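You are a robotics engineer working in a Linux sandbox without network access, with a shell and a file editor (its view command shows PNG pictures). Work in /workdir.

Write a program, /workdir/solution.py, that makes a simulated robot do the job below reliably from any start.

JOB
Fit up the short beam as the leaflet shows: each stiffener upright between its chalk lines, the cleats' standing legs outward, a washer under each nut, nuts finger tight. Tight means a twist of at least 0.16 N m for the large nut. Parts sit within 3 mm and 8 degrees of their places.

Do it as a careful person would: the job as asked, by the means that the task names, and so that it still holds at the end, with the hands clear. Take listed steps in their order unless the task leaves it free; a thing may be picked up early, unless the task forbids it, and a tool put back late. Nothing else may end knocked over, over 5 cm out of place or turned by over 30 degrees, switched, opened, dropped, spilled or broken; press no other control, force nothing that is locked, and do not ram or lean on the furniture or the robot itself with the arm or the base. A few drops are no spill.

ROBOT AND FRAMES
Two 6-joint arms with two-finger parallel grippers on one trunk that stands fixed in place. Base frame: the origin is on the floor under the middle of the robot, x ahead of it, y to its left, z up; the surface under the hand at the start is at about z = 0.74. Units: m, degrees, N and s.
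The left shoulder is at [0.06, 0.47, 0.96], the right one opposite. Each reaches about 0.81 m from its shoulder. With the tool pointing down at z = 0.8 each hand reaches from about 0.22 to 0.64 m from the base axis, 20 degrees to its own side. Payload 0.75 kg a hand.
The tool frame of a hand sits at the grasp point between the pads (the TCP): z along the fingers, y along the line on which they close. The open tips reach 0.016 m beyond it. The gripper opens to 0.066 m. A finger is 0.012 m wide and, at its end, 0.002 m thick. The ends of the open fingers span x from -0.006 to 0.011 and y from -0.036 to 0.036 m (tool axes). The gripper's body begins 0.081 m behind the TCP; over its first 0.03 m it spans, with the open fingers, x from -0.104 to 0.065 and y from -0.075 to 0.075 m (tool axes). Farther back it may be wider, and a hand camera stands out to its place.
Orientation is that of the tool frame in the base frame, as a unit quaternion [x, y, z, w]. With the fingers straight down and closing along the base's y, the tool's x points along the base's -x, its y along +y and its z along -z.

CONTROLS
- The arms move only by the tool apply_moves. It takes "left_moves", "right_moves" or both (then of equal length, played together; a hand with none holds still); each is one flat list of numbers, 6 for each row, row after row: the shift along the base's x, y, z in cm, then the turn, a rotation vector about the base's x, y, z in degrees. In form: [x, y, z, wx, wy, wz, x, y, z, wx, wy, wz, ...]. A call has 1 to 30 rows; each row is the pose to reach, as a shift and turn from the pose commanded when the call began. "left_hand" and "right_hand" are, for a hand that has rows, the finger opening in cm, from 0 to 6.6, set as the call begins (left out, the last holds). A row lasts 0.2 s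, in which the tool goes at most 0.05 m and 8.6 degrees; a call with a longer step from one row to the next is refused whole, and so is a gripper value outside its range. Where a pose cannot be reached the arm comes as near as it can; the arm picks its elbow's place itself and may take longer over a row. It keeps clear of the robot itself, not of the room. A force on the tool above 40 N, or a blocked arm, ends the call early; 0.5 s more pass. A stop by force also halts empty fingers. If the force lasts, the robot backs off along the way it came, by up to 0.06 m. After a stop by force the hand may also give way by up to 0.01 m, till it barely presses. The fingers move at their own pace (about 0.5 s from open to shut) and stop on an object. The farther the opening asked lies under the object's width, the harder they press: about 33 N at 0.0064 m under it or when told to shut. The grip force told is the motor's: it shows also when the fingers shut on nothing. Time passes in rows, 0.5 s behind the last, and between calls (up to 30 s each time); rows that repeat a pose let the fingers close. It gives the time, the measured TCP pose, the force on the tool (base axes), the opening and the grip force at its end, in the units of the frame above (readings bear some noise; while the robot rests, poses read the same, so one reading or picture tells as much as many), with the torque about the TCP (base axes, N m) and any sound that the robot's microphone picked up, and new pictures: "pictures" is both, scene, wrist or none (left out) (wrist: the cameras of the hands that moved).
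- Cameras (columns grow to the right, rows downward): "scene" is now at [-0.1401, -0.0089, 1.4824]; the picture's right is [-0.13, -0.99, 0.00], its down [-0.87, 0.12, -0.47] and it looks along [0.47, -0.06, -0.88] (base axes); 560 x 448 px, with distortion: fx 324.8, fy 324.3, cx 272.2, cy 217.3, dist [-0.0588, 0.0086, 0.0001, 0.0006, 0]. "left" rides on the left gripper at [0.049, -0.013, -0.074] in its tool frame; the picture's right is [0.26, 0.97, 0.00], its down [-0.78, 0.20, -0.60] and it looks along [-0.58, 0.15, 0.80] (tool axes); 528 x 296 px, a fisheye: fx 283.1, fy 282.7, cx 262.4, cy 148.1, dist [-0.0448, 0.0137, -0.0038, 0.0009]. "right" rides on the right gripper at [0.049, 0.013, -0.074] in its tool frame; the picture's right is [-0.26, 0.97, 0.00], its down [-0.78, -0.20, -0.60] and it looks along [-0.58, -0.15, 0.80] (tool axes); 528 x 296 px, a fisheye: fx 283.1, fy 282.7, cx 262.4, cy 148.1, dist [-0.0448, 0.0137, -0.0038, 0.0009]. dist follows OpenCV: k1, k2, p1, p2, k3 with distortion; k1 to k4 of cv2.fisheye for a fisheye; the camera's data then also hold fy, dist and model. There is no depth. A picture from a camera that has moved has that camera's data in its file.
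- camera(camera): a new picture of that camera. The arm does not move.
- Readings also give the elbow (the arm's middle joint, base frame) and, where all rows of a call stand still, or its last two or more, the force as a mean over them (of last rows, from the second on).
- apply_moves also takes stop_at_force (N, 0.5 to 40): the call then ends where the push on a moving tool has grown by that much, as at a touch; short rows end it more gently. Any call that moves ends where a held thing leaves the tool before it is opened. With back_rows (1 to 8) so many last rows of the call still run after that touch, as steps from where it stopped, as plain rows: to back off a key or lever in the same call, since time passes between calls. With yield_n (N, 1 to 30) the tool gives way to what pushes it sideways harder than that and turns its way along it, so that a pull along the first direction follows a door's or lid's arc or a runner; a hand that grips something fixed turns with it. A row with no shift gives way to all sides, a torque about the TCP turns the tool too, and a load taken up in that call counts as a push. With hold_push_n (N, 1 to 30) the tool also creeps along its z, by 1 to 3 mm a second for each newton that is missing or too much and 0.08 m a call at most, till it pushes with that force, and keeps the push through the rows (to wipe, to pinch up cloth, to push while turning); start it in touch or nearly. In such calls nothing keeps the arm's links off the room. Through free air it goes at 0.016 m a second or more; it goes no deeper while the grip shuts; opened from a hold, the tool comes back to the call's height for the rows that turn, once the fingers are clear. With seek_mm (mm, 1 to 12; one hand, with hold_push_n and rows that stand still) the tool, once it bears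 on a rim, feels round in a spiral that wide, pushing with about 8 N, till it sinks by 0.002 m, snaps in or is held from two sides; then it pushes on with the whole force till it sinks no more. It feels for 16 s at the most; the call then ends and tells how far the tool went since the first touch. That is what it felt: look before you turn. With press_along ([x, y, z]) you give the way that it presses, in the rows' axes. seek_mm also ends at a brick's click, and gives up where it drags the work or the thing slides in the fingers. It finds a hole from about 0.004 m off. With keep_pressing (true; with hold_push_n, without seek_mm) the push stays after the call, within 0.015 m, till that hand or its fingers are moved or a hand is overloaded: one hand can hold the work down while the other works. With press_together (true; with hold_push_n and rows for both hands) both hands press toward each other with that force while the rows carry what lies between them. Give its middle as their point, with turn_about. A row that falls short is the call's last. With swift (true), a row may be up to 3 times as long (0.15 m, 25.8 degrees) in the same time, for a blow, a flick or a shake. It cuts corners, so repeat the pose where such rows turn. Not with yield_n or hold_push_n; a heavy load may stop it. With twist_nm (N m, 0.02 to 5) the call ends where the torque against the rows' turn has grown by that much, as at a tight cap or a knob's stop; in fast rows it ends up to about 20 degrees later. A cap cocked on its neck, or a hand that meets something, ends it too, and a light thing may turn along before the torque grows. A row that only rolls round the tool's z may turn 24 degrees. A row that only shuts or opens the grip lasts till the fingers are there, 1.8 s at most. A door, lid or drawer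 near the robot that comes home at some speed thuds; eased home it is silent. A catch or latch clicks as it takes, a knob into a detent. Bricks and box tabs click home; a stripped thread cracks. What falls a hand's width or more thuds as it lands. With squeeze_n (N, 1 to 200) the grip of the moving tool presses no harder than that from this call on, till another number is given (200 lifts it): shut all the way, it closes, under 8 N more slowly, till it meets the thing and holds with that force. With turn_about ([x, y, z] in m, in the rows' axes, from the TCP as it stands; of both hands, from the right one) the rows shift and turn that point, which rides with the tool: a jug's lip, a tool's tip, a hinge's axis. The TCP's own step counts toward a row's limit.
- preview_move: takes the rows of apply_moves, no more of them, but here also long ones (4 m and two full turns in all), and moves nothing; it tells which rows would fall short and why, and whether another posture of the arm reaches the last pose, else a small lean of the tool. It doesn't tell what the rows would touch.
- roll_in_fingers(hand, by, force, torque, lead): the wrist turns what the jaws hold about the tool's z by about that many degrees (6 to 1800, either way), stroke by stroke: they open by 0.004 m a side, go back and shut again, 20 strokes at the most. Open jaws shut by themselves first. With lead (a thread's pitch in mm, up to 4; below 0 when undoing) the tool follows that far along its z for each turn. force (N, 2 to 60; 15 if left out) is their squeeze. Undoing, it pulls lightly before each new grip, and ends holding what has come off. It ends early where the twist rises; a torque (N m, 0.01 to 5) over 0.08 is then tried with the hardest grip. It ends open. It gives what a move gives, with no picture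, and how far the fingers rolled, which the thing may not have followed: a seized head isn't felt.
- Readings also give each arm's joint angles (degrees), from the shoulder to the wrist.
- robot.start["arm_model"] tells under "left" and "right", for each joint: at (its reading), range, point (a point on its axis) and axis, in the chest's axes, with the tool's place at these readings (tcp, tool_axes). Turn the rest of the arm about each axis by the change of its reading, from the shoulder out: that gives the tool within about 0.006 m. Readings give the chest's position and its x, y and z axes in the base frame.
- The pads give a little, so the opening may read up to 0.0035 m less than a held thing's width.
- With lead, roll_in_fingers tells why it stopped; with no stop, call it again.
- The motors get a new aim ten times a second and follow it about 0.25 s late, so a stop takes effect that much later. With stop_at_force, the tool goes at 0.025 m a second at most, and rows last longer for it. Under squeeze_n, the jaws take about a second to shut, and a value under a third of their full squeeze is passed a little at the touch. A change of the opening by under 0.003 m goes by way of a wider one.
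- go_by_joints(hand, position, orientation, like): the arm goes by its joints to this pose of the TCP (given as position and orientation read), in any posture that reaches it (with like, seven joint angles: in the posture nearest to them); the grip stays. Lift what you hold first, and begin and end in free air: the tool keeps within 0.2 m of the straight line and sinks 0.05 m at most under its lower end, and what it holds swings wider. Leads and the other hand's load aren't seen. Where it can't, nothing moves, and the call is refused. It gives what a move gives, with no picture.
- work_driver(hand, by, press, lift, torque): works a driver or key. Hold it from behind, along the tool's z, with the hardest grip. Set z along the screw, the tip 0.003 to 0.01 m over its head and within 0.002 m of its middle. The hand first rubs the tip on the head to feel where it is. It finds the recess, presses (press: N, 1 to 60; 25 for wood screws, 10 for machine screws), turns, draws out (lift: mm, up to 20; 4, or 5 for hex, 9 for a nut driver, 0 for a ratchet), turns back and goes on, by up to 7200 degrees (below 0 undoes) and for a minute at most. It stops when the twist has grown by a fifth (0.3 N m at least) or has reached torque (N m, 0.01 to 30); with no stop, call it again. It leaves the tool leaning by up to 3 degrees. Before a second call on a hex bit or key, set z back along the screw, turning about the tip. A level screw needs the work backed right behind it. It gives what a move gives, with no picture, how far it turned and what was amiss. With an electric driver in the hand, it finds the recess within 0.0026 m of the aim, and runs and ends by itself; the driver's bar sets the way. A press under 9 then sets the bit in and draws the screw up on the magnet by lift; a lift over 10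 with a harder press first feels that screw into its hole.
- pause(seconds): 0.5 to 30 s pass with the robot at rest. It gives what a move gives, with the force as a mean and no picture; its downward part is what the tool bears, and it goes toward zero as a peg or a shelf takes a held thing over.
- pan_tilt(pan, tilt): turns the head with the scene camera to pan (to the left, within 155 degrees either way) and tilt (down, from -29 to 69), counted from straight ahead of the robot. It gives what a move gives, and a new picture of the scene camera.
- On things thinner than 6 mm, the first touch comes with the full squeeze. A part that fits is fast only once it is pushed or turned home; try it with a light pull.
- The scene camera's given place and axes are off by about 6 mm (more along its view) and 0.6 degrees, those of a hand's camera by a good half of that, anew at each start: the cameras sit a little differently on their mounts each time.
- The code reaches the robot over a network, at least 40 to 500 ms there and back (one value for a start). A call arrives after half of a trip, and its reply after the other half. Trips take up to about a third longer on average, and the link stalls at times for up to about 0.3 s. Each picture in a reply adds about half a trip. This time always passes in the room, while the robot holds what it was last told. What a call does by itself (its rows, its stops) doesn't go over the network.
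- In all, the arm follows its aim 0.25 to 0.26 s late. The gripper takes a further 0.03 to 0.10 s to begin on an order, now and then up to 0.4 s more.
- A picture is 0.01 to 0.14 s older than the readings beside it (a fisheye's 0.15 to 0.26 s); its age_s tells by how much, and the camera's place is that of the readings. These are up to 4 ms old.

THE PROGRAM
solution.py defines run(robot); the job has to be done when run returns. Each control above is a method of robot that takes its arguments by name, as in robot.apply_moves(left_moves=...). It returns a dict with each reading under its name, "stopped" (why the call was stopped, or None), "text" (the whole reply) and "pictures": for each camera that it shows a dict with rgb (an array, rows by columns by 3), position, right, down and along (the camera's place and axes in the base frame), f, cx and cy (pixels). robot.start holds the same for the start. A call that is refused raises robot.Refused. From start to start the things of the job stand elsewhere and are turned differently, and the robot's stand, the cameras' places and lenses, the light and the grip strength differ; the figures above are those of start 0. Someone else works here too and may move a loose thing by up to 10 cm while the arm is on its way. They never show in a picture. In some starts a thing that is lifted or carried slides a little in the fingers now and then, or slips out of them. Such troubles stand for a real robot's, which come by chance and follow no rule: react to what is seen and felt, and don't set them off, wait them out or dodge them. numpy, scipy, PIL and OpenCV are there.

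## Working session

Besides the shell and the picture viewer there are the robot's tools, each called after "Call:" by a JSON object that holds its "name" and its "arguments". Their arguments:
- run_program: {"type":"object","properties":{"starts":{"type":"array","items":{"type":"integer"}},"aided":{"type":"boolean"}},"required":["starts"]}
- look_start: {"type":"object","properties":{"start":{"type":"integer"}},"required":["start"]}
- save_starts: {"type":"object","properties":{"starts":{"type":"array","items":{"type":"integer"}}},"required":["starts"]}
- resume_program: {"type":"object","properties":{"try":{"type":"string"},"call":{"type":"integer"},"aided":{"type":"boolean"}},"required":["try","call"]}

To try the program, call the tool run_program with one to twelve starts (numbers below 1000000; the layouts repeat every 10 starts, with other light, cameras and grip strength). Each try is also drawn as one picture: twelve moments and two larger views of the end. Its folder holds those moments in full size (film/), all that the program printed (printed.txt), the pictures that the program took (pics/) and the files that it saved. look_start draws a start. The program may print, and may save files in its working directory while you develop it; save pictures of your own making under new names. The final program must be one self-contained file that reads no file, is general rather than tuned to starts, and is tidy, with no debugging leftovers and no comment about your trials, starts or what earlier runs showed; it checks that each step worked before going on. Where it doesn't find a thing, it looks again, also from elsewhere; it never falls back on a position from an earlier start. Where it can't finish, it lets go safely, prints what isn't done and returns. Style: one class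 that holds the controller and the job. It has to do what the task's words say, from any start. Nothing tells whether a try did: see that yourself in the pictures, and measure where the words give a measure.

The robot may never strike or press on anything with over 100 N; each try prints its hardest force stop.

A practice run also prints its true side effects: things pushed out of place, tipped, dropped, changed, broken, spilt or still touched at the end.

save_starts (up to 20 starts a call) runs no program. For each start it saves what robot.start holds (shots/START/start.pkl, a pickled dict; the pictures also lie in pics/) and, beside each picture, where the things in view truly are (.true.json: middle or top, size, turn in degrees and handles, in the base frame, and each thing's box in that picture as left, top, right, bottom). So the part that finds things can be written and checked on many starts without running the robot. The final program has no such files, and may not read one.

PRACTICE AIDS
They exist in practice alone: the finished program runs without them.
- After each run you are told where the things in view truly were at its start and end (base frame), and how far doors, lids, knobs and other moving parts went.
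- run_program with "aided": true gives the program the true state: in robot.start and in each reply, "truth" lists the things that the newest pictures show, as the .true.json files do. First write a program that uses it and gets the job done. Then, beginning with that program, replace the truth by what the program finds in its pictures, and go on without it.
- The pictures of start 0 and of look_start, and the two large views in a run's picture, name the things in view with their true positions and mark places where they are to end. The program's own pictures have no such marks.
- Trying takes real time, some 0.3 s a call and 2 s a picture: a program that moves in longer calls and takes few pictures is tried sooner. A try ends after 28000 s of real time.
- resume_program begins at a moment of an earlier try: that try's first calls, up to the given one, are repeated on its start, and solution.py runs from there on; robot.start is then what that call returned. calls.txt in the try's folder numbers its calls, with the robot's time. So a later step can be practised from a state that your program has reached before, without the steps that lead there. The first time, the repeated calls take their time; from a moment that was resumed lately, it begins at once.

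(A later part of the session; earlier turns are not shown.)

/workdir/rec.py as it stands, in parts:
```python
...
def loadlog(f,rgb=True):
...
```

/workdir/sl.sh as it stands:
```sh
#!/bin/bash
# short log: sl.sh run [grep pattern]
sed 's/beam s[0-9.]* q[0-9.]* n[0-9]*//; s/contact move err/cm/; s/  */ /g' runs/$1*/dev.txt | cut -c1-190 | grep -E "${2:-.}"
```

```bash
cd /workdir; ./sl.sh 024_start46 | head -50; echo ======; cat t23_heavy.txt
```

```text
5/5s survey le[869 -87] ra[415 0] wa[415 81] wa[415 27] wa[415 -27] wa[415 -81] ho[445 239] st[445 239] ho[ 443 -451] st[ 443 -451] nu[ 364 -207] nu[ 428 -247] nu[ 373 -149] nu[ 496 -338] cl
10/37s arm left True [ 586.7 -102. 752.1] [-0. -0.5 0.3 -0.8 1.2 0.3] [ 2.1 -2. -0.2]
16/62s arm right True [593.3 -96.2 752.3] [-0.6 -0.1 -0.1 2.7 -0.1 0.1] [-1.3 -0.5 -1.7]
17/66s PLAN stiffener [-142.9 344.6 -9. ] y-90 -> 0 relay left c4.2 t10 h-90>-90 1s
18/72s see True s0.85 q0.76 n136 [-145.5 340.2 -9.5] y-90 moved [-2.6 -4.4 -0.5] true [0.45, 0.245] z0.743 y-90 t0
19/74s see True s0.95 q0.81 n153 [-144.9 342.2 -9.5] y-90 moved [0.5 1.9 0. ] beam nofit true [0.45, 0.245] z0.743 y-90 t0
22/79s grasp w 0.0074 33.4 off [ 1. -0.1 0. ]
 !23 stopped in row 24 (left hand): the held thing left the tool; the commanded pose is now the measured one heard: thud
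PRINT Trouble: the left arm's move ended early: stopped in row 24 (left hand): the held thing left the tool; the commanded pose is now the measured one
28/93s seated False [ 0. 45. 43.5] y0 lean0.0 true [0.373, 0.0] z0.74 y-91 t0
28/93s seated False [ 0. -45. 43.5] y0 lean0.0 true [0.373, 0.0] z0.74 y-91 t0
28/93s notice stiffener [('stiffener', '[-202.4 97.5 -13.7] y89 L27')]
29/112s see True s1.00 q0.95 n116 [-203. 96.1 -16.2] y88 L25 moved [-0.6 -1.4 -2.6] true [0.373, 0.0] z0.74 y-91 t0
29/112s PLAN stiffener [-203. 96.1 -16.2] y88 L25 -> 0 relay left c3.2 t13 h-90>-90 1s
30/138s see False s0.93 q0.86 n78 [-203. 96.1 -16.2] y88 L25 moved [0. 0. 0.] true [0.373, 0.0] z0.74 y-91 t0
30/138s notice stiffener []
31/171s seated False [-0. 45. 43.5] y0 lean0.0 true [0.373, 0.0] z0.74 y-91 t0
31/171s seated False [ 0. -45. 43.5] y0 lean0.0 true [0.373, 0.0] z0.74 y-91 t0
31/171s notice stiffener [('stiffener', '[-206.5 97.7 -14.5] y89 L21')]
32/193s see True s1.00 q0.95 n116 [-204.1 96.1 -16.6] y88 L23 moved [ 2.4 -1.6 -2.1] true [0.373, 0.0] z0.74 y-91 t0
32/193s PLAN stiffener [-204.1 96.1 -16.6] y88 L23 -> 0 relay left c3.2 t13 h-90>-90 1s
33/222s see False s0.91 q0.84 n80 [-204.1 96.1 -16.6] y88 L23 moved [0. 0. 0.] true [0.373, 0.0] z0.74 y-91 t0
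33/222s notice stiffener []
34/256s seated False [-0. 45. 43.5] y0 lean0.0 true [0.373, 0.0] z0.74 y-91 t0
34/256s seated False [ -0. -45. 43.5] y0 lean0.0 true [0.373, 0.0] z0.74 y-91 t0
34/256s notice stiffener [('stiffener', '[-206.7 97.5 -14.5] y89 L21')]
35/280s see True s0.99 q0.95 n116 [-204.4 96.1 -16.6] y88 L23 moved [ 2.3 -1.4 -2.1] true [0.373, 0.0] z0.74 y-91 t0
35/280s PLAN stiffener [-204.4 96.1 -16.6] y88 L23 -> 0 relay left c3.2 t13 h-90>-90 1s
36/308s see False s0.91 q0.84 n80 [-204.4 96.1 -16.6] y88 L23 moved [0. 0. 0.] true [0.373, 0.0] z0.74 y-91 t0
36/308s notice stiffener []
37/342s seated False [-0. 45. 43.5] y0 lean0.1 true [0.373, 0.0] z0.74 y-91 t0
37/342s seated False [ 0. -45. 43.5] y0 lean0.1 true [0.373, 0.0] z0.74 y-91 t0
37/342s notice stiffener [('stiffener', '[-206.5 97.6 -14.3] y89 L21')]
38/364s see True s0.99 q0.95 n116 [-203.9 96.1 -16.5] y88 L23 moved [ 2.7 -1.4 -2.2] true [0.373, 0.0] z0.74 y-91 t0
38/364s PLAN stiffener [-203.9 96.1 -16.5] y88 L23 -> 0 relay left c3.2 t13 h-90>-90 1s
39/388s see False s0.91 q0.83 n80 [-203.9 96.1 -16.5] y88 L23 moved [0. 0. 0.] true [0.373, 0.0] z0.74 y-91 t0
39/388s notice stiffener []
40/419s seated False [ 0. 45. 43.5] y0 lean0.1 true [0.373, 0.0] z0.74 y-91 t0
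40/419s seated False [ 0. -45. 43.5] y0 lean0.1 true [0.373, 0.0] z0.74 y-91 t0
40/419s notice stiffener [('stiffener', '[-206.7 97.8 -14.3] y89 L21')]
41/439s see True s0.99 q0.94 n116 [-204.5 96.1 -16.4] y88 L23 moved [ 2.2 -1.6 -2.1] true [0.373, 0.0] z0.74 y-91 t0
41/439s PLAN stiffener [-204.5 96.1 -16.4] y88 L23 -> 0 relay left c3.2 t13 h-90>-90 1s
42/464s see False s0.92 q0.83 n80 [-204.5 96.1 -16.4] y88 L23 moved [0. 0. 0.] true [0.373, 0.0] z0.74 y-91 t0
42/464s notice stiffener []
43/495s seated False [ 0. 45. 43.5] y-0 lean0.1 true [0.373, 0.0] z0.74 y-91 t0
43/495s seated False [ 0. -45. 43.5] y-0 lean0.1 true [0.373, 0.0] z0.74 y-91 t0
43/495s notice stiffener [('stiffener', '[-206.5 97.6 -14.3] y89 L21')]
44/511s see True s1.00 q0.95 n116 [-204.1 96.2 -16.4] y88 L23 moved [ 2.4 -1.4 -2.1] true [0.373, 0.0] z0.74 y-91 t0
44/511s PLAN stiffener [-204.1 96.2 -16.4] y88 L23 -> 0 relay left c3.2 t13 h-90>-90 2s
45/541s see False s0.92 q0.85 n78 [-204.1 96.2 -16.4] y88 L23 moved [0. 0. 0.] true [0.373, 0.0] z0.74 y-91 t0
======
200 28 st l 13s TRUE #2 +e5 L76/90 s0.98 q0.87 n0.40 b0.10 | FALSE #0 +e18 L102/90 s0.99 q0.95 n0.37 b0.13
200 29 st l 11s TRUE #4 -e3 L81/90 s0.97 q0.88 n0.32 b0.11 | FALSE 
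200 46 st r 15s TRUE #0 +e2 L14/13 s0.91 q0.75 n0.62 b0.19 | FALSE #19 +e29 L103/13 s0.85 q0.65 n0.49 b0.12
200 47 st r 18s TRUE #0 +e3 L12/13 s0.97 q0.81 n0.61 b0.11 | FALSE 
200 61 cl l 31s TRUE  | FALSE 
200 62 cl l 33s TRUE  | FALSE 
200 86 cl r 34s TRUE #0 +e1 L0/0 s0.96 q0.90 n1.68 b0.46 | FALSE 
200 87 cl r 29s TRUE #0 +e1 L0/0 s0.96 q0.89 n1.60 b0.48 | FALSE 
201 28 st l 6s TRUE  | FALSE #5 +e414 L86/90 s0.84 q0.66 n0.40 b0.06
201 29 st l 16s TRUE  | FALSE #0 +e267 L52/90 s0.85 q0.62 n0.37 b0.07
201 44 st r 16s TRUE #0 +e1 L0/0 s0.97 q0.87 n0.47 b0.10 | FALSE 
201 45 st r 13s TRUE #0 -e7 L16/0 s0.93 q0.83 n0.49 b0.01 | FALSE #10 +e26 L22/0 s0.81 q0.68 n0.43 b0.20
201 60 cl l 20s TRUE  | FALSE 
201 61 cl l 21s TRUE  | FALSE 
201 97 cl r 43s TRUE #2 -e6 L176/0 s0.77 q0.63 n0.83 b1.00 | FALSE 
201 98 cl r 41s TRUE #3 -e5 L177/0 s0.68 q0.65 n0.81 b0.96 | FALSE #11 +e31 L170/0 s0.82 q0.76 n0.52 b0.36
202 30 st l 12s TRUE #0 +e4 L90/90 s0.97 q0.88 n0.66 b0.13 | FALSE #19 +e21 L90/90 s0.79 q0.68 n0.69 b0.24
202 31 st l 16s TRUE #0 +e3 L90/90 s0.97 q0.89 n0.65 b0.15 | FALSE 
202 46 st r 15s TRUE #0 +e4 L0/0 s1.00 q0.96 n0.42 b0.09 | FALSE #7 +e33 L32/0 s1.00 q0.94 n0.37 b0.07
202 47 st r 19s TRUE #0 +e3 L0/0 s1.00 q0.93 n0.37 b0.14 | FALSE 
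202 77 cl l 38s TRUE #0 +e3 L0/0 s0.99 q0.94 n1.83 b0.37 | FALSE 
202 78 cl l 40s TRUE #0 +e3 L0/0 s0.97 q0.91 n1.79 b0.35 | FALSE #6 +e33 L113/0 s0.80 q0.74 n0.59 b0.39
202 95 cl r 45s TRUE #2 +e4 L86/90 s0.93 q0.67 n0.90 b0.11 | FALSE 
202 96 cl r 47s TRUE #1 +e5 L85/90 s0.78 q0.72 n0.72 b0.11 | FALSE 
203 32 st l 19s TRUE #0 +e2 L90/90 s0.96 q0.90 n0.56 b0.22 | FALSE #18 +e18 L90/90 s0.81 q0.78 n0.49 b0.11
203 33 st l 20s TRUE #0 +e2 L90/90 s0.96 q0.90 n0.51 b0.23 | FALSE #15 +e19 L89/90 s0.83 q0.78 n0.45 b0.13
203 48 st r 15s TRUE #0 +e3 L82/90 s1.00 q0.96 n0.49 b0.06 | FALSE 
203 49 st r 17s TRUE #0 +e3 L80/90 s0.98 q0.93 n0.48 b0.04 | FALSE 
203 64 cl l 39s TRUE #7 -e7 L88/90 s0.66 q0.59 n0.65 b0.28 | FALSE 
203 65 cl l 30s TRUE #1 +e2 L90/90 s0.85 q0.76 n0.60 b0.11 | FALSE 
203 78 cl r 41s TRUE #0 +e2 L0/0 s0.99 q0.95 n1.69 b0.30 | FALSE #23 +e23 L164/0 s0.91 q0.87 n0.61 b0.06
203 79 cl r 34s TRUE #0 +e2 L0/0 s0.99 q0.94 n1.60 b0.27 | FALSE #13 +e21 L162/0 s0.90 q0.84 n0.57 b0.06
204 73 cl l 8s TRUE #0 +e1 L0/0 s0.89 q0.84 n1.50 b0.48 | FALSE 
204 74 cl l 13s TRUE #0 +e1 L0/0 s0.88 q0.82 n1.42 b0.47 | FALSE 
204 87 cl r 38s TRUE #0 +e0 L0/0 s0.97 q0.74 n1.44 b0.53 | FALSE 
204 88 cl r 28s TRUE #0 +e0 L0/0 s0.97 q0.72 n1.42 b0.52 | FALSE 
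205 97 cl l 24s TRUE  | FALSE #8 +e279 L150/147 s0.85 q0.73 n0.38 b0.05
205 98 cl l 28s TRUE  | FALSE 
205 111 cl r 38s TRUE #6 -e5 L23/90 s0.75 q0.58 n1.12 b0.14 | FALSE #17 +e18 L101/90 s0.87 q0.65 n0.55 b0.08
205 112 cl r 45s TRUE #2 -e7 L24/90 s0.65 q0.54 n1.19 b0.31 | FALSE #12 +e30 L134/90 s0.87 q0.80 n0.44 b0.07
206 106 cl l 24s TRUE #0 +e4 L0/0 s0.90 q0.79 n1.61 b0.46 | FALSE 
206 107 cl l 18s TRUE #0 +e4 L0/0 s0.93 q0.85 n1.61 b0.33 | FALSE 
206 135 cl r 24s TRUE #0 +e3 L0/0 s0.95 q0.86 n1.79 b0.45 | FALSE 
206 136 cl r 22s TRUE #0 +e3 L0/0 s0.93 q0.82 n1.68 b0.51 | FALSE 
207 96 cl l 27s TRUE #0 +e2 L0/0 s0.98 q0.87 n1.82 b0.48 | FALSE 
207 97 cl l 28s TRUE #0 +e2 L0/0 s0.97 q0.84 n1.83 b0.49 | FALSE 
207 118 cl r 26s TRUE #0 +e2 L0/0 s0.91 q0.83 n1.74 b0.66 | FALSE 
207 119 cl r 25s TRUE #0 +e3 L0/0 s0.91 q0.81 n1.71 b0.53 | FALSE 
```

```bash
cd /workdir; for k in 45 55; do ./sl.sh 024_start$k | head -5 | cut -c1-400; done; echo == 47; ./sl.sh 024_start47 'PRINT|PLAN st|seated|END' | tail -32; echo == 51;  ./sl.sh 024_start51 | tail -n +14 | head -30
```

```text
5/5s survey le[ 668 -128] ra[ 311 -406] wa[ 311 -325] wa[ 311 -379] wa[ 311 -433] wa[ 311 -487] ho[307 281] st[307 281] nu[331 -31] nu[ 351 -234] cl[ 421 -334] cl[577 240] st[274 13]
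10/40s arm left True [441.6 -46. 751.2] [-0.7 0. -0.2 2.2 1.4 1.8] [ 2.4 -1.4 -1.2]
16/64s arm right True [441.4 -46.1 751.8] [-1.1 -0.3 -0.1 4.4 1. -1.4] [-2.1 -1.8 1.1]
17/69s PLAN stiffener [-145.2 342.6 -9. ] y-89 -> 0 seat left c1.5 t25 h-89>0 0s
18/74s see True s0.87 q0.69 n124 [-144.3 342.5 -9.3] y-90 moved [ 1. -0.1 -0.3] true [0.3, 0.295] z0.743 y-90 t0
5/5s survey le[ 651 -114] ra[ 297 -395] wa[ 296 -314] wa[ 296 -368] wa[ 297 -422] wa[ 297 -476] ho[295 296] st[295 296] nu[317 -18] nu[ 337 -220] nu[ 216 -220] cl[ 407 -320] cl[562 254]
10/40s arm left True [438.7 -47.1 752. ] [-0.8 0. -0.2 2.3 1.4 1.7] [ 1.3 -0.1 0.1]
16/65s arm right True [439.8 -46.3 752.7] [-1. -0.5 -0.1 4.4 1. -1.5] [-3.8 1.7 5.4]
18/69s survey le[ 654 -110] ra[ 301 -393] wa[ 300 -312] wa[ 301 -366] wa[ 301 -420] wa[ 302 -474] ho[295 298] st[295 298] nu[319 -16] nu[ 341 -218] nu[ 219 -218] cl[ 411 -318] cl[563 258] ho
19/82s see False s0.63 q0.41 n185 [-177. 64.7 -9.6] y85 moved [0. 0. 0.] true [0.3, 0.295] z0.743 y-90 t0
== 47
49/426s seated True [ -0. -44.7 43.4] y-0 lean0.0 true [0.364, 0.052] z0.74 y-90 t0
49/426s PLAN stiffener [-144.5 -346.5 -9. ] y-90 -> 0 seat right c4.1 t50 h-90>-0 1s
68/470s seated True [ 0.2 45. 43.6] y-1 lean0.0 true [0.595, -0.005] z0.795 y0 t0
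92/530s seated True [ -0.4 163.6 43.4] y90 lean0.0 true [0.594, 0.113] z0.795 y90 t0
130/612s seated True [ 0.1 -161.5 42.5] y-90 lean0.0 true [0.594, -0.212] z0.795 y-90 t0
153/658s seated True [ 28.1 150. 49.7] y10 lean0.0 true [0.623, 0.1] z0.801 y-106 t0
168/686s seated True [-28.3 150.5 49.4] y10 lean0.0 true [0.566, 0.1] z0.801 y-65 t0
186/724s seated True [ 27.6 -150.4 49.2] y-20 lean0.0 true [0.622, -0.2] z0.801 y-129 t0
203/756s seated True [ -28.3 -150.6 50.2] y-10 lean0.0 true [0.567, -0.201] z0.801 y-150 t0
889/2182s seated True [ 0.5 44.7 43.9] y0 lean0.0 true [0.595, -0.005] z0.795 y0 t0
890/2185s seated False [ -0. -44.7 43.4] y-0 lean0.2 true [0.595, -0.005] z0.795 y0 t0
PRINT Trouble: a stiffener has left its place
890/2185s PLAN stiffener [ -0. -44.7 43.4] y-0 -> 1 seat right c1.9 t36 h-0>-0 0s
892/2215s seated False [ 0. -45. 43.5] y0 lean0.2 true [0.595, -0.005] z0.795 y0 t0
895/2238s PLAN stiffener [-220.6 100.6 -11.2] y90 L17 -> 1 seat right c1.5 t28 h90>-0 0s
899/2288s seated False [ 0. -45. 43.5] y0 lean0.2 true [0.595, -0.005] z0.795 y0 t0
900/2303s PLAN stiffener [-222.7 100.6 -12. ] y90 L13 -> 1 seat right c1.4 t31 h90>-0 0s
905/2365s seated True [ -0.1 -44.8 43.4] y0 lean0.0 true [0.595, -0.005] z0.795 y0 t0
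907/2377s seated True [ 0.4 44.6 44. ] y0 lean0.0 true [0.595, -0.005] z0.795 y0 t0
908/2380s seated False [ -0.1 -44.8 43.4] y0 lean0.0 true [0.595, -0.005] z0.795 y0 t0
PRINT Trouble: a stiffener has left its place
908/2380s PLAN stiffener [ -0.1 -44.8 43.4] y0 -> 1 seat right c1.9 t36 h-0>-0 0s
910/2402s seated False [ 0. -45. 43.5] y-0 lean0.2 true [0.595, -0.005] z0.795 y0 t0
913/2423s PLAN stiffener [-220.5 99.8 -11.4] y90 L17 -> 1 seat right c1.4 t30 h90>-0 0s
917/2488s seated False [ 0. -45. 43.5] y0 lean0.2 true [0.595, -0.005] z0.795 y0 t0
918/2509s PLAN stiffener [-223. 100.6 -11.6] y90 L13 -> 1 seat right c1.4 t31 h90>-0 0s
922/2575s seated True [ -0.1 -44.7 43.4] y0 lean0.0 true [0.595, -0.005] z0.795 y0 t0
924/2589s seated True [ 0.4 44.6 44.1] y0 lean0.0 true [0.595, -0.005] z0.795 y0 t0
925/2592s seated False [ -0.1 -44.7 43.4] y0 lean0.0 true [0.595, -0.005] z0.795 y0 t0
PRINT Trouble: a stiffener has left its place
PRINT Not done: 1 x stiffener
926/2597s END {'stiffener': 1, 'cleat': 0, 'washer': 0, 'nut': 0}
== 51
35/96s cm [ 0.2 -1.3 -0.7] F [-1.9, 3.6, -3.6] [-0.5 43.7 46.8] y0
36/98s cm [ 0.4 -0.8 0.7] F [2.6, -3.7, 3.8] [-0.2 44.1 43.2] y0
39/101s seated True [-0.1 45.5 44.1] y0 lean0.0 true [0.494, 0.046] z0.795 y0 t0
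39/101s PLAN stiffener [-144.8 -345. -9. ] y-90 -> 1 seat right c1.4 t25 h91>1 0s
41/113s see True s0.88 q0.65 n124 [-145. -343.1 -9.3] y-90 moved [-0.3 1.9 -0.3] true [0.35, -0.345] z0.743 y-90 t0
42/115s see True s0.96 q0.81 n129 [-144.7 -342.3 -9.1] y-90 moved [0.4 0.8 0.2] true [0.35, -0.345] z0.743 y-90 t0
45/119s grasp w 0.0077 33.4 off [ 0.5 -0.9 -0.2]
 !46 stopped in row 9 (right hand): the held thing left the tool; the commanded pose is now the measured one
PRINT Trouble: the right arm's move ended early: stopped in row 9 (right hand): the held thing left the tool; the commanded pose is now the measured one
51/129s seated False [ 0. -45. 43.5] y-0 lean0.0 true [0.494, 0.046] z0.795 y0 t0
51/129s notice stiffener [('stiffener', '[-165.3 -350.2 -12. ] y86 L79')]
52/143s see True s0.94 q0.92 n86 [-163.9 -348.7 -8.1] y87 L90 moved [1.3 1.6 3.9] beam nofit true [0.313, -0.348] z0.74 y-93 t90
53/164s see True s0.95 q0.92 n86 [-163.9 -348.7 -8.1] y87 L90 moved [ 0. -0.1 -0. ] beam nofit true [0.313, -0.348] z0.74 y-93 t90
PRINT Trouble: no hand can stand a stiffener up
54/183s see True s0.95 q0.92 n89 [-164. -348.6 -8.1] y87 L90 moved [-0.2 0.1 -0. ] beam nofit true [0.313, -0.348] z0.74 y-93 t90
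PRINT Trouble: no hand can stand a stiffener up
55/203s see True s0.95 q0.92 n87 [-164. -348.5 -8.1] y87 L90 moved [0. 0.1 0. ] beam nofit true [0.313, -0.348] z0.74 y-93 t90
PRINT Trouble: no hand can stand a stiffener up
56/223s see True s0.93 q0.92 n89 [-163.8 -348.4 -8. ] y87 L90 moved [0.2 0.1 0. ] beam nofit true [0.313, -0.348] z0.74 y-93 t90
PRINT Trouble: no hand can stand a stiffener up
57/243s see True s0.96 q0.94 n88 [-163.8 -348.8 -8.1] y87 L90 moved [-0. -0.4 -0. ] beam nofit true [0.313, -0.348] z0.74 y-93 t90
PRINT Trouble: no hand can stand a stiffener up
PRINT Not done: 1 x stiffener, 2 x cleat, 4 x washer, 4 x nut
58/267s END {'stiffener': 1, 'cleat': 2, 'washer': 4, 'nut': 4}
```

```bash
cd /workdir; echo == 56; ./sl.sh 024_start56 | tail -n +4 | head -30; echo == 58;  ./sl.sh 024_start58 | tail -n +18 | head -50
```

```text
== 56
17/64s PLAN stiffener [-143.7 344.7 -9. ] y-90 -> 0 relay left c4.2 t10 h-90>-90 1s
18/70s see True s0.95 q0.79 n131 [-145.1 344.2 -9.4] y-90 moved [-1.4 -0.5 -0.4] true [0.45, 0.245] z0.743 y-90 t0
19/72s see True s0.98 q0.86 n142 [-144.9 344.3 -9.1] y-90 moved [0.1 0.1 0.2] true [0.45, 0.245] z0.743 y-90 t0
22/77s grasp w 0.0079 21.7 off [ 0.6 -0.9 -0.1]
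23/82s held [ 0. 0.1 -0.7] [ 0.2 0.2 -0. ] beam nofit at [-224.8 99.1 13.6] y-91 lean0.5 true [0.371, -0.002] z0.766 y-91 t0
25/85s cm [-1.2 1. 1.7] F [-2.1, 3.7, 3.3] [-225.6 99.8 -12.4] y-91
28/89s see False s0.81 q0.46 n111 [-225.6 99.8 -12. ] y-91 moved [0. 0. 0.] beam nofit true [0.37, -0.001] z0.74 y-91 t0
29/93s see True s0.95 q0.78 n121 [-224.7 99. -12.2] y-91 moved [ 0.9 -0.7 -0.1] true [0.37, -0.001] z0.74 y-91 t0
29/93s PLAN stiffener [-224.7 99. -12.2] y-91 -> 0 seat right c1.6 t40 h90>0 0s
31/121s see False s0.85 q0.45 n90 [-224.7 99. -12.2] y-91 moved [0. 0. 0.] beam nofit true [0.37, -0.001] z0.74 y-91 t0
31/121s notice stiffener []
33/162s seated False [ 0. 45. 43.5] y-0 lean0.0 true [0.37, -0.001] z0.74 y-91 t0
33/162s seated False [ 0. -45. 43.5] y-0 lean0.0 true [0.37, -0.001] z0.74 y-91 t0
33/162s notice stiffener [('stiffener', '[-224.6 99. -12.2] y89')]
34/178s see True s0.94 q0.77 n122 [-224.5 99.1 -12.2] y89 moved [ 0.1 0.1 -0.1] true [0.37, -0.001] z0.74 y-91 t0
34/178s PLAN stiffener [-224.5 99.1 -12.2] y89 -> 0 seat right c1.6 t40 h90>0 0s
36/211s see False s0.83 q0.43 n92 [-224.5 99.1 -12.2] y89 moved [0. 0. 0.] beam nofit true [0.37, -0.001] z0.74 y-91 t0
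36/211s notice stiffener []
38/252s seated False [ 0. 45. 43.5] y-0 lean0.1 true [0.37, -0.001] z0.74 y-91 t0
38/252s seated False [ 0. -45. 43.5] y-0 lean0.1 true [0.37, -0.001] z0.74 y-91 t0
38/252s notice stiffener [('stiffener', '[-224.8 99. -12.1] y89')]
39/270s see True s0.95 q0.76 n122 [-224.4 99. -12.2] y89 moved [ 0.4 -0. -0.1] true [0.37, -0.001] z0.74 y-91 t0
39/270s PLAN stiffener [-224.4 99. -12.2] y89 -> 0 seat right c1.6 t40 h90>0 0s
41/305s see False s0.86 q0.49 n88 [-224.4 99. -12.2] y89 moved [0. 0. 0.] beam nofit true [0.37, -0.001] z0.74 y-91 t0
41/305s notice stiffener [('stiffener', '[-163.3 544.3 24. ] y128 L123')]
43/346s see False s0.01 q0.00 n86 [-163.3 544.3 24. ] y128 L123 moved [0. 0. 0.] true [0.37, -0.001] z0.74 y-91 t0
43/346s notice stiffener []
44/366s seated False [ 0. 45. 43.5] y-0 lean0.1 true [0.37, -0.001] z0.74 y-91 t0
44/366s seated False [ 0. -45. 43.5] y-0 lean0.1 true [0.37, -0.001] z0.74 y-91 t0
44/366s notice stiffener [('stiffener', '[-224.9 99.2 -12. ] y89')]
== 58
38/112s see False s0.52 q0.37 n124 [-175.1 -328.5 -9. ] y-89 moved [0. 0. 0.] true [0.45, -0.345] z0.743 y-90 t0
38/112s notice stiffener [('stiffener', '[-270. -335.1 -11.7] y-56')]
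38/112s PLAN stiffener [-270. -335.1 -11.7] y-56 -> 1 seat right c2.0 t36 h-56>0 0s
40/122s see False s0.29 q0.28 n70 [-270. -335.1 -11.7] y-56 moved [0. 0. 0.] beam nofit true [0.45, -0.345] z0.743 y-90 t0
40/122s notice stiffener [('stiffener', '[-313.9 -350.3 -11.7] y-82')]
40/122s PLAN stiffener [-313.9 -350.3 -11.7] y-82 -> 1 seat right c2.4 t36 h-82>0 0s
41/127s see True s0.79 q0.76 n73 [-300.4 -367.5 -11.6] y-83 moved [ 13.5 -17.1 0. ] beam nofit true [0.45, -0.345] z0.743 y-90 t0
41/127s PLAN stiffener [-300.4 -367.5 -11.6] y-83 -> 1 seat right c2.3 t36 h-83>0 0s
42/131s see True s0.70 q0.66 n91 [-296.4 -366.6 -11.8] y-84 moved [ 4. 0.8 -0.2] beam nofit true [0.45, -0.345] z0.743 y-90 t0
43/133s see True s0.71 q0.65 n91 [-292.2 -365.6 -12.6] y-85 moved [ 4.2 1.1 -0.8] beam nofit true [0.45, -0.345] z0.743 y-90 t0
43/133s PLAN stiffener [-292.2 -365.6 -12.6] y-85 -> 1 seat right c2.3 t36 h-85>0 0s
44/136s see False s0.60 q0.54 n92 [-292.2 -365.6 -12.6] y-85 moved [0. 0. 0.] beam nofit true [0.45, -0.345] z0.743 y-90 t0
44/136s notice stiffener [('stiffener', '[-281.6 -338.9 -11.7] y-86')]
44/136s PLAN stiffener [-281.6 -338.9 -11.7] y-86 -> 1 seat right c2.2 t36 h94>0 0s
46/147s see False s0.53 q0.42 n85 [-281.6 -338.9 -11.7] y-86 moved [0. 0. 0.] beam nofit true [0.45, -0.345] z0.743 y-90 t0
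46/147s notice stiffener [('stiffener', '[-140.7 -339.8 -11.7] y-90')]
46/147s PLAN stiffener [-140.7 -339.8 -11.7] y-90 -> 1 seat right c1.7 t43 h90>0 0s
47/155s see True s0.87 q0.61 n71 [-143.2 -324.3 -10.9] y-90 moved [-2.5 15.5 0.9] true [0.45, -0.345] z0.743 y-90 t0
47/155s PLAN stiffener [-143.2 -324.3 -10.9] y-90 -> 1 seat right c1.7 t40 h90>0 0s
48/159s see True s0.83 q0.71 n92 [-143.9 -319.2 -8.3] y-90 moved [-0.7 5.1 2.6] true [0.45, -0.345] z0.743 y-90 t0
49/160s see True s0.78 q0.68 n98 [-143.7 -310. -7.1] y-90 moved [0.2 9.1 1.2] true [0.45, -0.345] z0.743 y-90 t0
49/160s PLAN stiffener [-143.7 -310. -7.1] y-90 -> 1 seat right c1.7 t40 h90>0 0s
50/164s see True s0.81 q0.70 n87 [-144. -310.8 -8. ] y-90 moved [-0.3 -0.8 -0.8] true [0.45, -0.345] z0.743 y-90 t0
54/169s grasp w 0.0079 20.2 off [-0.6 -0.5 0. ]
55/175s held [ 0.5 -0. 1. ] [ 0.1 -0.3 -0.1] at [ -2.2 -44.1 100.1] y18 lean0.2 true [0.561, -0.055] z0.852 y-162 t0
56/177s held [ 0.2 -0.1 0.1] [0. 0.1 0. ] at [ 0.1 -45.7 88.2] y18 lean0.3 true [0.563, -0.057] z0.84 y-162 t0
58/180s cm [2.5 1.6 7.4] F [2.9, 1.8, 1.3] [ 3. -43. 76.5] y18
59/181s cm [0.4 0.3 0.6] F [-4.2, -5.3, -2.7] [ 3.1 -43. 85.1] y18
60/182s held [ 2.8 0. -2.6] [-0.2 5.4 -0.1] at [ -4.1 -44. 89.9] y18 L6 lean6.4 true [0.563, -0.053] z0.838 y-162 t6
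62/185s cm [1.1 2.5 1. ] F [3.7, 4.7, 0.3] [ 0.6 -43.3 69.9] y17
63/187s cm [ 1.8 3.4 10.6] F [2.2, 2.9, 3.2] [ 2.1 -41. 58.1] y18
64/190s cm [ 2.7 2.8 11.3] F [1.2, 1.5, 4.3] [ 3.2 -41.7 51.9] y18
66/194s cm [1.5 3.3 9.6] F [-5.7, -7.8, 2.3] [ 5.4 -41.2 52.1] y0
67/196s cm [ 2.2 4. 11.4] F [1.3, 2.3, 5.6] [ 6.4 -40.6 51.9] y0
68/198s cm [4.3 6.4 6.1] F [-2.5, -3.3, 2.5] [ 5. -42.2 53.5] y14 L8
69/200s cm [ 5.1 7.6 11.2] F [2.5, 2.9, 8.6] [ 6.5 -40.8 51.6] y15 L7
71/204s cm [1.5 1.8 8.7] F [-6.1, -7.6, 2.0] [ 8.3 -43. 51.3] y0
72/206s cm [ 1.8 2.2 10.6] F [-0.5, 0.1, 3.6] [ 8.7 -42.4 51.2] y-0
73/208s cm [1.7 8.4 6.4] F [-5.5, -6.8, 0.8] [ 4.8 -40.3 53.8] y14 L8
74/210s cm [ 3.5 9.4 12.3] F [1.1, 4.5, 8.3] [ 7.4 -38.8 52.6] y15 L7
76/214s cm [0.4 2.9 8.1] F [-6.4, -4.3, 1.0] [ 6.5 -41.8 50.6] y0
77/216s cm [1.2 3.4 9.8] F [0.4, 2.0, 6.1] [ 7.4 -41.3 50.3] y0
78/218s cm [4.8 4. 3.8] F [-1.6, -3.1, 4.5] [ 7.6 -44.8 51.2] y14 L8
79/220s cm [5.4 5.1 9.4] F [3.1, 2.4, 7.4] [ 8.7 -43.3 49.8] y14 L7
81/224s cm [1.4 1.1 6.9] F [-6.2, -7.2, 0.5] [ 9. -43.8 49.4] y0
82/226s cm [1.8 1.4 8.8] F [-1.8, -2.7, 6.5] [ 9.5 -43.3 49.3] y0
83/227s cm [4.3 6. 4.6] F [-4.0, -4.2, -0.7] [ 8.4 -42.5 52. ] y14 L8
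84/229s cm [ 5.3 7. 11. ] F [1.6, 3.0, 6.2] [ 10. -41.3 51.4] y14 L7
86/234s cm [0.7 1.7 6.9] F [-2.8, -5.5, 1.3] [ 7.9 -43. 49.4] y-0
87/235s cm [1.7 2.3 9.2] F [-0.4, -2.2, 5.1] [ 9.2 -42.3 49.7] y0
```

```bash
cd /workdir; head -20 runs/024_start58/dev.txt | cut -c1-260; sed -n 20,36p runs/024_start58/dev.txt | cut -c1-200 | grep -E "see|held"; echo == 47;  ./sl.sh 024_start47 | sed -n 4,26p
```

```text
5/5s survey le[851  16] ra[416 114] wa[418 195] wa[417 141] wa[416  87] wa[415  33] ho[450 354] st[450 354] ho[ 408 -320] st[ 408 -320] nu[ 454 -112] nu[ 460 -193] nu[ 490 -266] nu[494  -4] cl[ 593 -362] cl[621 333]
10/37s arm left True [588.9  -1.3 752.2] [ 0.3 -0.1 -0.3 -1.7  1.8 -4.4] [1.3 2.7 2.8]
16/60s arm right True [590.   -0.4 751.7] [-0.7 -0.3  0.4  1.9  1.2  2.3] [-3.2 -0.8  2.9]
17/65s PLAN stiffener [-144.6  345.8   -9. ] y-90 -> 0 seat left c2.5 t36 h-90>-0 0s
18/70s  see True s1.00 q0.83 n104 [-144.6  343.5   -9. ] y-90 moved [-0.  -2.3 -0. ] beam s0.91 q0.71 n83 true [0.45, 0.345] z0.743 y-90 t0
19/72s  see True s0.99 q0.87 n111 [-144.5  342.1   -8.8] y-90 moved [ 0.1 -1.5  0.2] beam s0.93 q0.73 n60 true [0.45, 0.345] z0.743 y-90 t0
22/76s  grasp w 0.0078 19.7 off [ 0.  -0.4 -0.3]
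23/82s  held [-0.  -0.2 -0.3] [ 0.2  0.3 -0. ]  beam s0.97 q0.89 n216 at [-3.2 44.8 96.4] y-18 lean0.9 true [0.591, 0.047] z0.848 y-18 t1
24/84s  held [-0. -0.  0.] [ 0. -0.  0.]  beam s0.99 q0.90 n212 at [ 0.2 43.9 89.3] y-18 lean0.2 true [0.594, 0.046] z0.842 y-18 t0
27/87s   contact move err [0.4 0.8 1.2] F [1.3, -0.6, -1.4] [ 0.4 45.9 70.2] y-18
28/89s   contact move err [ 0.6  1.  -0.3] F [0.7, 0.6, -1.5] [ 0.5 46.1 47.2] y-17
29/90s   contact move err [0.6 0.7 2.7] F [-3.0, 3.2, 0.2] [ 0.8 45.7 43.2] y-18
31/94s   contact move err [ 0.9 -1.2  0.5] F [2.8, -4.2, 6.2] [ 2.5 43.7 43. ] y-0
32/95s   contact move err [-0.4 -0.9 -0.9] F [-4.3, 6.0, -2.8] [ 0.8 44.1 46.6] y-0
33/96s   contact move err [-0.1 -0.2  0.9] F [-5.3, 6.4, -1.2] [ 1.2 44.7 43.4] y0
36/100s  seated True [-0.1 46.4 43.9] y1 lean0.0 beam s0.94 q0.83 n199 true [0.594, 0.046] z0.795 y1 t0
36/100s PLAN stiffener [-175.1 -328.5   -9. ] y-89 -> 1 seat right c2.5 t36 h91>-0 0s
38/112s  see False s0.52 q0.37 n124 [-175.1 -328.5   -9. ] y-89 moved [0. 0. 0.] beam s0.88 q0.75 n33 true [0.45, -0.345] z0.743 y-90 t0
38/112s notice stiffener [('stiffener', '[-270.  -335.1  -11.7] y-56')]
38/112s PLAN stiffener [-270.  -335.1  -11.7] y-56 -> 1 seat right c2.0 t36 h-56>0 0s
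40/122s  see False s0.29 q0.28 n70 [-270.  -335.1  -11.7] y-56 moved [0. 0. 0.] beam nofit true [0.45, -0.345] z0.743 y-90 t0
41/127s  see True s0.79 q0.76 n73 [-300.4 -367.5  -11.6] y-83 moved [ 13.5 -17.1   0. ] beam nofit true [0.45, -0.345] z0.743 y-90 t0
42/131s  see True s0.70 q0.66 n91 [-296.4 -366.6  -11.8] y-84 moved [ 4.   0.8 -0.2] beam nofit true [0.45, -0.345] z0.743 y-90 t0
43/133s  see True s0.71 q0.65 n91 [-292.2 -365.6  -12.6] y-85 moved [ 4.2  1.1 -0.8] beam nofit true [0.45, -0.345] z0.743 y-90 t0
44/136s  see False s0.60 q0.54 n92 [-292.2 -365.6  -12.6] y-85 moved [0. 0. 0.] beam nofit true [0.45, -0.345] z0.743 y-90 t0
46/147s  see False s0.53 q0.42 n85 [-281.6 -338.9  -11.7] y-86 moved [0. 0. 0.] beam nofit true [0.45, -0.345] z0.743 y-90 t0
47/155s  see True s0.87 q0.61 n71 [-143.2 -324.3  -10.9] y-90 moved [-2.5 15.5  0.9] beam s0.72 q0.58 n50 true [0.45, -0.345] z0.743 y-90 t0
== 47
17/66s PLAN stiffener [-144.8 345.3 -9. ] y-90 -> 0 relay left c6.0 t0 h-90>-90 1s
18/72s see True s0.76 q0.57 n136 [-144.5 344.8 -10. ] y-90 moved [ 0.3 -0.4 -1. ] true [0.45, 0.295] z0.743 y-90 t0
19/74s see True s0.90 q0.63 n151 [-144.1 344.1 -9.7] y-90 moved [ 0.3 -0.7 0.3] beam nofit true [0.45, 0.295] z0.743 y-90 t0
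23/79s grasp w 0.0077 27.7 off [-0.5 -0.3 -0.1]
24/84s held [-0.3 0.2 -0.5] [ 0. -0.6 -0.1] beam nofit at [-231.3 97.9 13.8] y-89 lean0.9 true [0.363, 0.051] z0.765 y-89 t0
26/87s cm [ 1. -0.8 3.4] F [-0.5, 1.0, 0.8] [-230. 99.4 -10.6] y-90
29/91s see False s0.84 q0.46 n126 [-230. 99.4 -12. ] y-90 moved [0. 0. 0.] beam nofit true [0.364, 0.052] z0.74 y-90 t0
30/95s see True s0.97 q0.86 n124 [-220.5 100.6 -11.6] y90 L16 moved [9.5 1.1 0.3] true [0.364, 0.052] z0.74 y-90 t0
30/95s PLAN stiffener [-220.5 100.6 -11.6] y90 L16 -> 0 seat right c4.3 t44 h90>-0 1s
32/118s see False s0.79 q0.45 n71 [-220.5 100.6 -11.6] y90 L16 moved [0. 0. 0.] true [0.364, 0.052] z0.74 y-90 t0
32/118s notice stiffener []
34/157s seated False [ 0. 45. 43.5] y0 lean0.0 true [0.364, 0.052] z0.74 y-90 t0
34/157s seated False [ -0. -45. 43.5] y0 lean0.0 true [0.364, 0.052] z0.74 y-90 t0
34/157s notice stiffener [('stiffener', '[-222.3 101.3 -11. ] y90 L13')]
35/181s see True s0.96 q0.88 n124 [-222.6 101. -11.8] y90 L13 moved [-0.3 -0.4 -0.8] true [0.364, 0.052] z0.74 y-90 t0
35/181s PLAN stiffener [-222.6 101. -11.8] y90 L13 -> 0 seat right c4.0 t44 h90>-0 1s
37/208s see False s0.80 q0.45 n75 [-222.6 101. -11.8] y90 L13 moved [0. 0. 0.] true [0.364, 0.052] z0.74 y-90 t0
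37/208s notice stiffener []
39/249s seated False [-0. 45. 43.5] y0 lean0.0 true [0.364, 0.052] z0.74 y-90 t0
39/249s seated False [ -0. -45. 43.5] y0 lean0.0 true [0.364, 0.052] z0.74 y-90 t0
39/249s notice stiffener [('stiffener', '[-221.7 101.2 -11. ] y90 L14')]
40/275s see True s0.97 q0.86 n124 [-221.5 100.8 -11.3] y90 L15 moved [ 0.2 -0.4 -0.3] true [0.364, 0.052] z0.74 y-90 t0
40/275s PLAN stiffener [-221.5 100.8 -11.3] y90 L15 -> 0 seat right c4.1 t44 h90>-0 2s
```

```bash
cd /workdir; echo == 59; ./sl.sh 024_start59 | grep -A40 "left the tool" | head -48; cat lk.py pv.py
```

```text
== 59
 !71 stopped in row 11 (left hand): the held thing left the tool; the commanded pose is now the measured one
PRINT Trouble: the left arm's move ended early: stopped in row 11 (left hand): the held thing left the tool; the commanded pose is now the measured one
76/192s seated False [ -0. 162.5 43.5] y90 lean0.0 true [0.61, 0.319] z0.74 y98 t0
76/192s seated False [ -0. -162.5 43.5] y-90 lean0.0 true [0.459, -0.188] z0.74 y5 t0
76/192s notice cleat [('cleat', '[115.1 269.2 -11.8] y98')]
77/225s see True s0.99 q0.94 n235 [115.6 268.8 -13.3] y98 moved [ 0.5 -0.4 -1.6] true [0.61, 0.319] z0.74 y98 t0
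77/225s PLAN cleat [115.6 268.8 -13.3] y98 -> 0 seat left c2.4 t41 h8>0 0s
78/259s see True s0.92 q0.58 n157 [115.8 268.8 -12. ] y98 moved [0.2 0. 1.3] beam nofit true [0.61, 0.319] z0.74 y98 t0
83/265s grasp w 0.0059 23.4 off [ 0.1 -0.4 0.1]
84/270s held [ 0.1 0.1 -0.2] [-0.1 -0.2 0.2] at [ 1.5 163.5 98.9] y90 lean0.5 true [0.496, 0.214] z0.85 y90 t1
85/272s held [-0. 0. -0.1] [-0.1 -0.1 0.1] at [ 1.8 163.9 72.9] y90 lean0.4 true [0.496, 0.215] z0.824 y90 t0
87/275s cm [ 0.1 -0.4 -0.4] F [1.3, -1.3, -3.0] [ 0.1 162.1 57.9] y90
88/276s cm [-0.5 -0.4 -0.9] F [-0.2, -0.1, -4.1] [ -0.5 162.2 46.5] y90
89/277s cm [-0.1 -0.2 1.4] F [0.2, -1.6, -2.7] [ -0.1 162.4 43.8] y90
92/282s seated True [ -0.2 163.8 43.5] y90 lean0.0 true [0.494, 0.214] z0.795 y90 t0
92/282s PLAN cleat [ -35.8 -238. -12. ] y7 -> 1 drag right c2.1 t0 h97>97 0s
94/292s see True s0.91 q0.85 n127 [ -35.8 -237.9 -12.1] y5 moved [-0. 0.1 -0.1] true [0.459, -0.188] z0.74 y5 t0
95/293s see True s0.91 q0.79 n151 [ -36. -237.4 -12.5] y5 moved [-0.2 0.4 -0.3] true [0.459, -0.188] z0.74 y5 t0
100/300s grasp w 0.0057 22.7 off [-0.7 -1.1 -0.1]
101/303s cm [-1.1 2.4 0.8] F [4.5, 3.0, 0.1] [ -37.1 -353.8 -12.8] y5
104/307s see True s0.93 q0.80 n163 [ -37.4 -354.6 -12.1] y5 moved [-0.2 -0.8 -0.2] true [0.457, -0.304] z0.74 y5 t0
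104/307s PLAN cleat [ -37.4 -354.6 -12.1] y5 -> 1 seat right c0.3 t10 h95>0 0s
105/311s see True s0.97 q0.82 n173 [ -37.7 -354.1 -12.3] y5 moved [-0.4 0.5 -0.2] true [0.457, -0.304] z0.74 y5 t0
110/318s grasp w 0.006 23.1 off [ 0.2 0.3 -0. ]
111/324s held [0.8 0.2 0.3] [-0.2 0.2 -0. ] at [ 0. -163.8 99.5] y-90 lean0.0 true [0.495, -0.114] z0.851 y-90 t0
112/326s held [ 0. -0. 0.] [ 0. -0. 0.1] at [ 1.1 -163.1 74.5] y-90 lean0.2 true [0.496, -0.113] z0.826 y-90 t0
114/328s cm [0.1 0.9 0.2] F [0.1, -0.4, -4.0] [ -0.2 -161.6 58.6] y-90
115/330s cm [ 1.4 -0.6 0.5] F [0.1, 0.2, -3.8] [ 1.4 -163.3 47.9] y-90
116/331s cm [0.1 0.9 1.3] F [1.1, -0.2, -3.9] [ -0. -161.6 43.8] y-90
119/334s seated True [ 0.1 -161.6 42.6] y-90 lean0.0 true [0.495, -0.112] z0.795 y-90 t0
119/334s PLAN washer [-174.4 132.8 4. ] y-90 -> 0 seat left c0.4 t-10 h-50>-0 1s
121/345s see True s0.95 q0.68 n63 [-175.5 132.5 4.7] y-90 moved [-1.1 -0.3 0.7] true [0.32, 0.182] z0.756 y-90 t0
122/347s see True s0.97 q0.82 n76 [-175.8 132.8 5.4] y-90 moved [-0.3 0.3 0.6] true [0.32, 0.182] z0.756 y-90 t0
126/353s grasp w 0.0259 22.9 off None
PRINT Trouble: the fingers missed the washer
130/360s survey le[734 60] ra[316 157] wa[316 238] wa[316 130] wa[316 76] ho[ 346 -292] ho[345 395] nu[ 265 -120] nu[340 13] nu[ 368 -167] nu[377 82]
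131/368s notice washer [('washer', '[-222. -173.6 -12.1] y-0')]
132/371s see False s0.66 q0.39 n28 [-222. -173.6 -12.1] y-0 moved [0. 0. 0.] true [0.32, 0.074] z0.756 y-90 t0
132/371s notice washer []
134/384s notice washer []
135/388s notice washer []
136/392s notice washer [('washer', '[-80.1 660.1 -12.4] y-0')]
import pickle
from main import *
from rec import loadlog
from dev import show,mont
np.set_printoptions(precision=1,suppress=True,linewidth=220)
def looks(run,off=0,what=None):
    L=loadlog(run+'/log.pkl'); f=open(run+'/looks.pkl','rb'); out=[]
    while True:
        try: d=SimpleNamespace(**pickle.load(f))
        except EOFError: return out
        if what and d.what not in what: continue
        r=L[d.n-off][2]
        if not r['pictures']: continue
        d.cam,raw=list(r['pictures'].items())[0]; d.pic=picture(raw); d.pic.pose=d.pose; d.reply=r
        d.pic.free=np.unpackbits(d.free)[:d.pic.free.size].reshape(d.pic.free.shape); out.append(d)
import sys,cv2,numpy as np
from rec import loadlog
# pv.py run calls... -> v/a.png
L=loadlog('runs/'+sys.argv[1]+'/log.pkl'); ims=[]
for n in map(int,sys.argv[2:]):
    for k,p in L[n][2]['pictures'].items():
        im=p['rgb'][:,:,::-1].copy(); im=cv2.resize(im,None,fx=1.2,fy=1.2,interpolation=cv2.INTER_CUBIC); cv2.putText(im,f"{n} {k}",(5,20),0,0.6,(0,255,255),2); ims.append(im)
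h=max(i.shape[0] for i in ims); w=max(i.shape[1] for i in ims)
ims=[cv2.copyMakeBorder(i,0,h-i.shape[0],0,w-i.shape[1],0) for i in ims]; ims+=[ims[0]*0]*(len(ims)%2)
cv2.imwrite('v/a.png',np.vstack([np.hstack(ims[i:i+2]) for i in range(0,len(ims),2)]))
```

```bash
cd /workdir; python3 - <<'E'
import cv2,numpy as np
from rec import loadlog
ims=[]
for k in (45,50,55,58):
    L=loadlog(f'runs/024_start{k}/log.pkl')
    im=L[5][2]['pictures']['scene']['rgb'][60:340,:,::-1].copy(); im=cv2.resize(im,None,fx=1.6,fy=1.6,interpolation=cv2.INTER_CUBIC); cv2.putText(im,str(k),(5,20),0,0.6,(0,255,255),2); ims.append(im)
cv2.imwrite('v/a.png',np.vstack([np.hstack(ims[:2]),np.hstack(ims[2:])]))
E
grep -n "rack" -B3 -A12 src_bak2/e_find.py | sed -n 1,50p; ls shots | wc -l; ls shots | tr '\n' ' '
```

```text
39-        return pic
40-
41-    def find_workplace(self):
42:        """Finds the beam, the leaflet, the bench, the washers' rack and the stiffeners' holders."""
43-        for pan, tilt in ((0, 50), (0, 42), (15, 55), (-15, 55)):
44-            fit = find_beam(picture(self.robot.pan_tilt(pan=pan, tilt=tilt)["pictures"]["scene"]))
45-            if fit:
46-                break
47-        else:
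48-            raise RuntimeError("the beam was not found")
49-        self.beam = self.beam_guess = level((*fit.pose[:2, 3], BENCH_Z + BEARER), wrap(yaw_of(fit.pose), np.pi))
50-        pic = self.scene_picture()
51-        cover_solids(pic, placed(SHAPES["beam"], self.beam), 1)
52-        if fit := find_leaflet(pic, self.beam):
53-            cover_solids(pic, placed(SHAPES["leaflet"], self.add("leaflet", fit.pose).pose))
54-        self.bench = find_bench(pic, self.beam)
55-        keep_to(pic, self.bench)
56:        for kind in ("rack", "full holder", "full holder"):
57-            fits = scan(pic, kind, self.beam, self.bench)
58-            if not fits or fits[0].quality < 0.45:
59-                continue
60-            pose = level((*fits[0].pose[:2, 3], BENCH_Z), yaw_of(fits[0].pose))
61-            cover_solids(pic, placed(SHAPES[kind], pose))
62-            fixture = self.add(kind.split()[-1], pose)
63:            for x in PEGS_X if kind == "rack" else ():
64-                self.add("washer", pose @ level((x, 0, PEG_Z)), fixture)
65:            if kind != "rack":
66-                self.add("stiffener", pose @ level((0, 0, SLOT_Z)), fixture)
67-
68-    def convincing(self, pic, kind, fit):
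69-        if kind == "nut" and not pic.fisheye and (fit.quality < 0.56 or darkness(pic, self.beam, fit.pose) > 0.7):
70-            return False
71-        return fit.size > 4 and fit.share > 0.66 and fit.quality > 0.48
72-
73-    def floors_for(self, pose):
74-        """The heights at which a part about this pose may lie, or None if it surely stands on the bench."""
75-        return None if self.dropped is None and self.on_bench(pose) else self.beam[2, 3] + FLOORS
76-
77-    def spot(self, pic, kind, known):
20
0 1 10 11 12 13 14 15 16 17 18 19 2 3 4 5 6 7 8 9 
```

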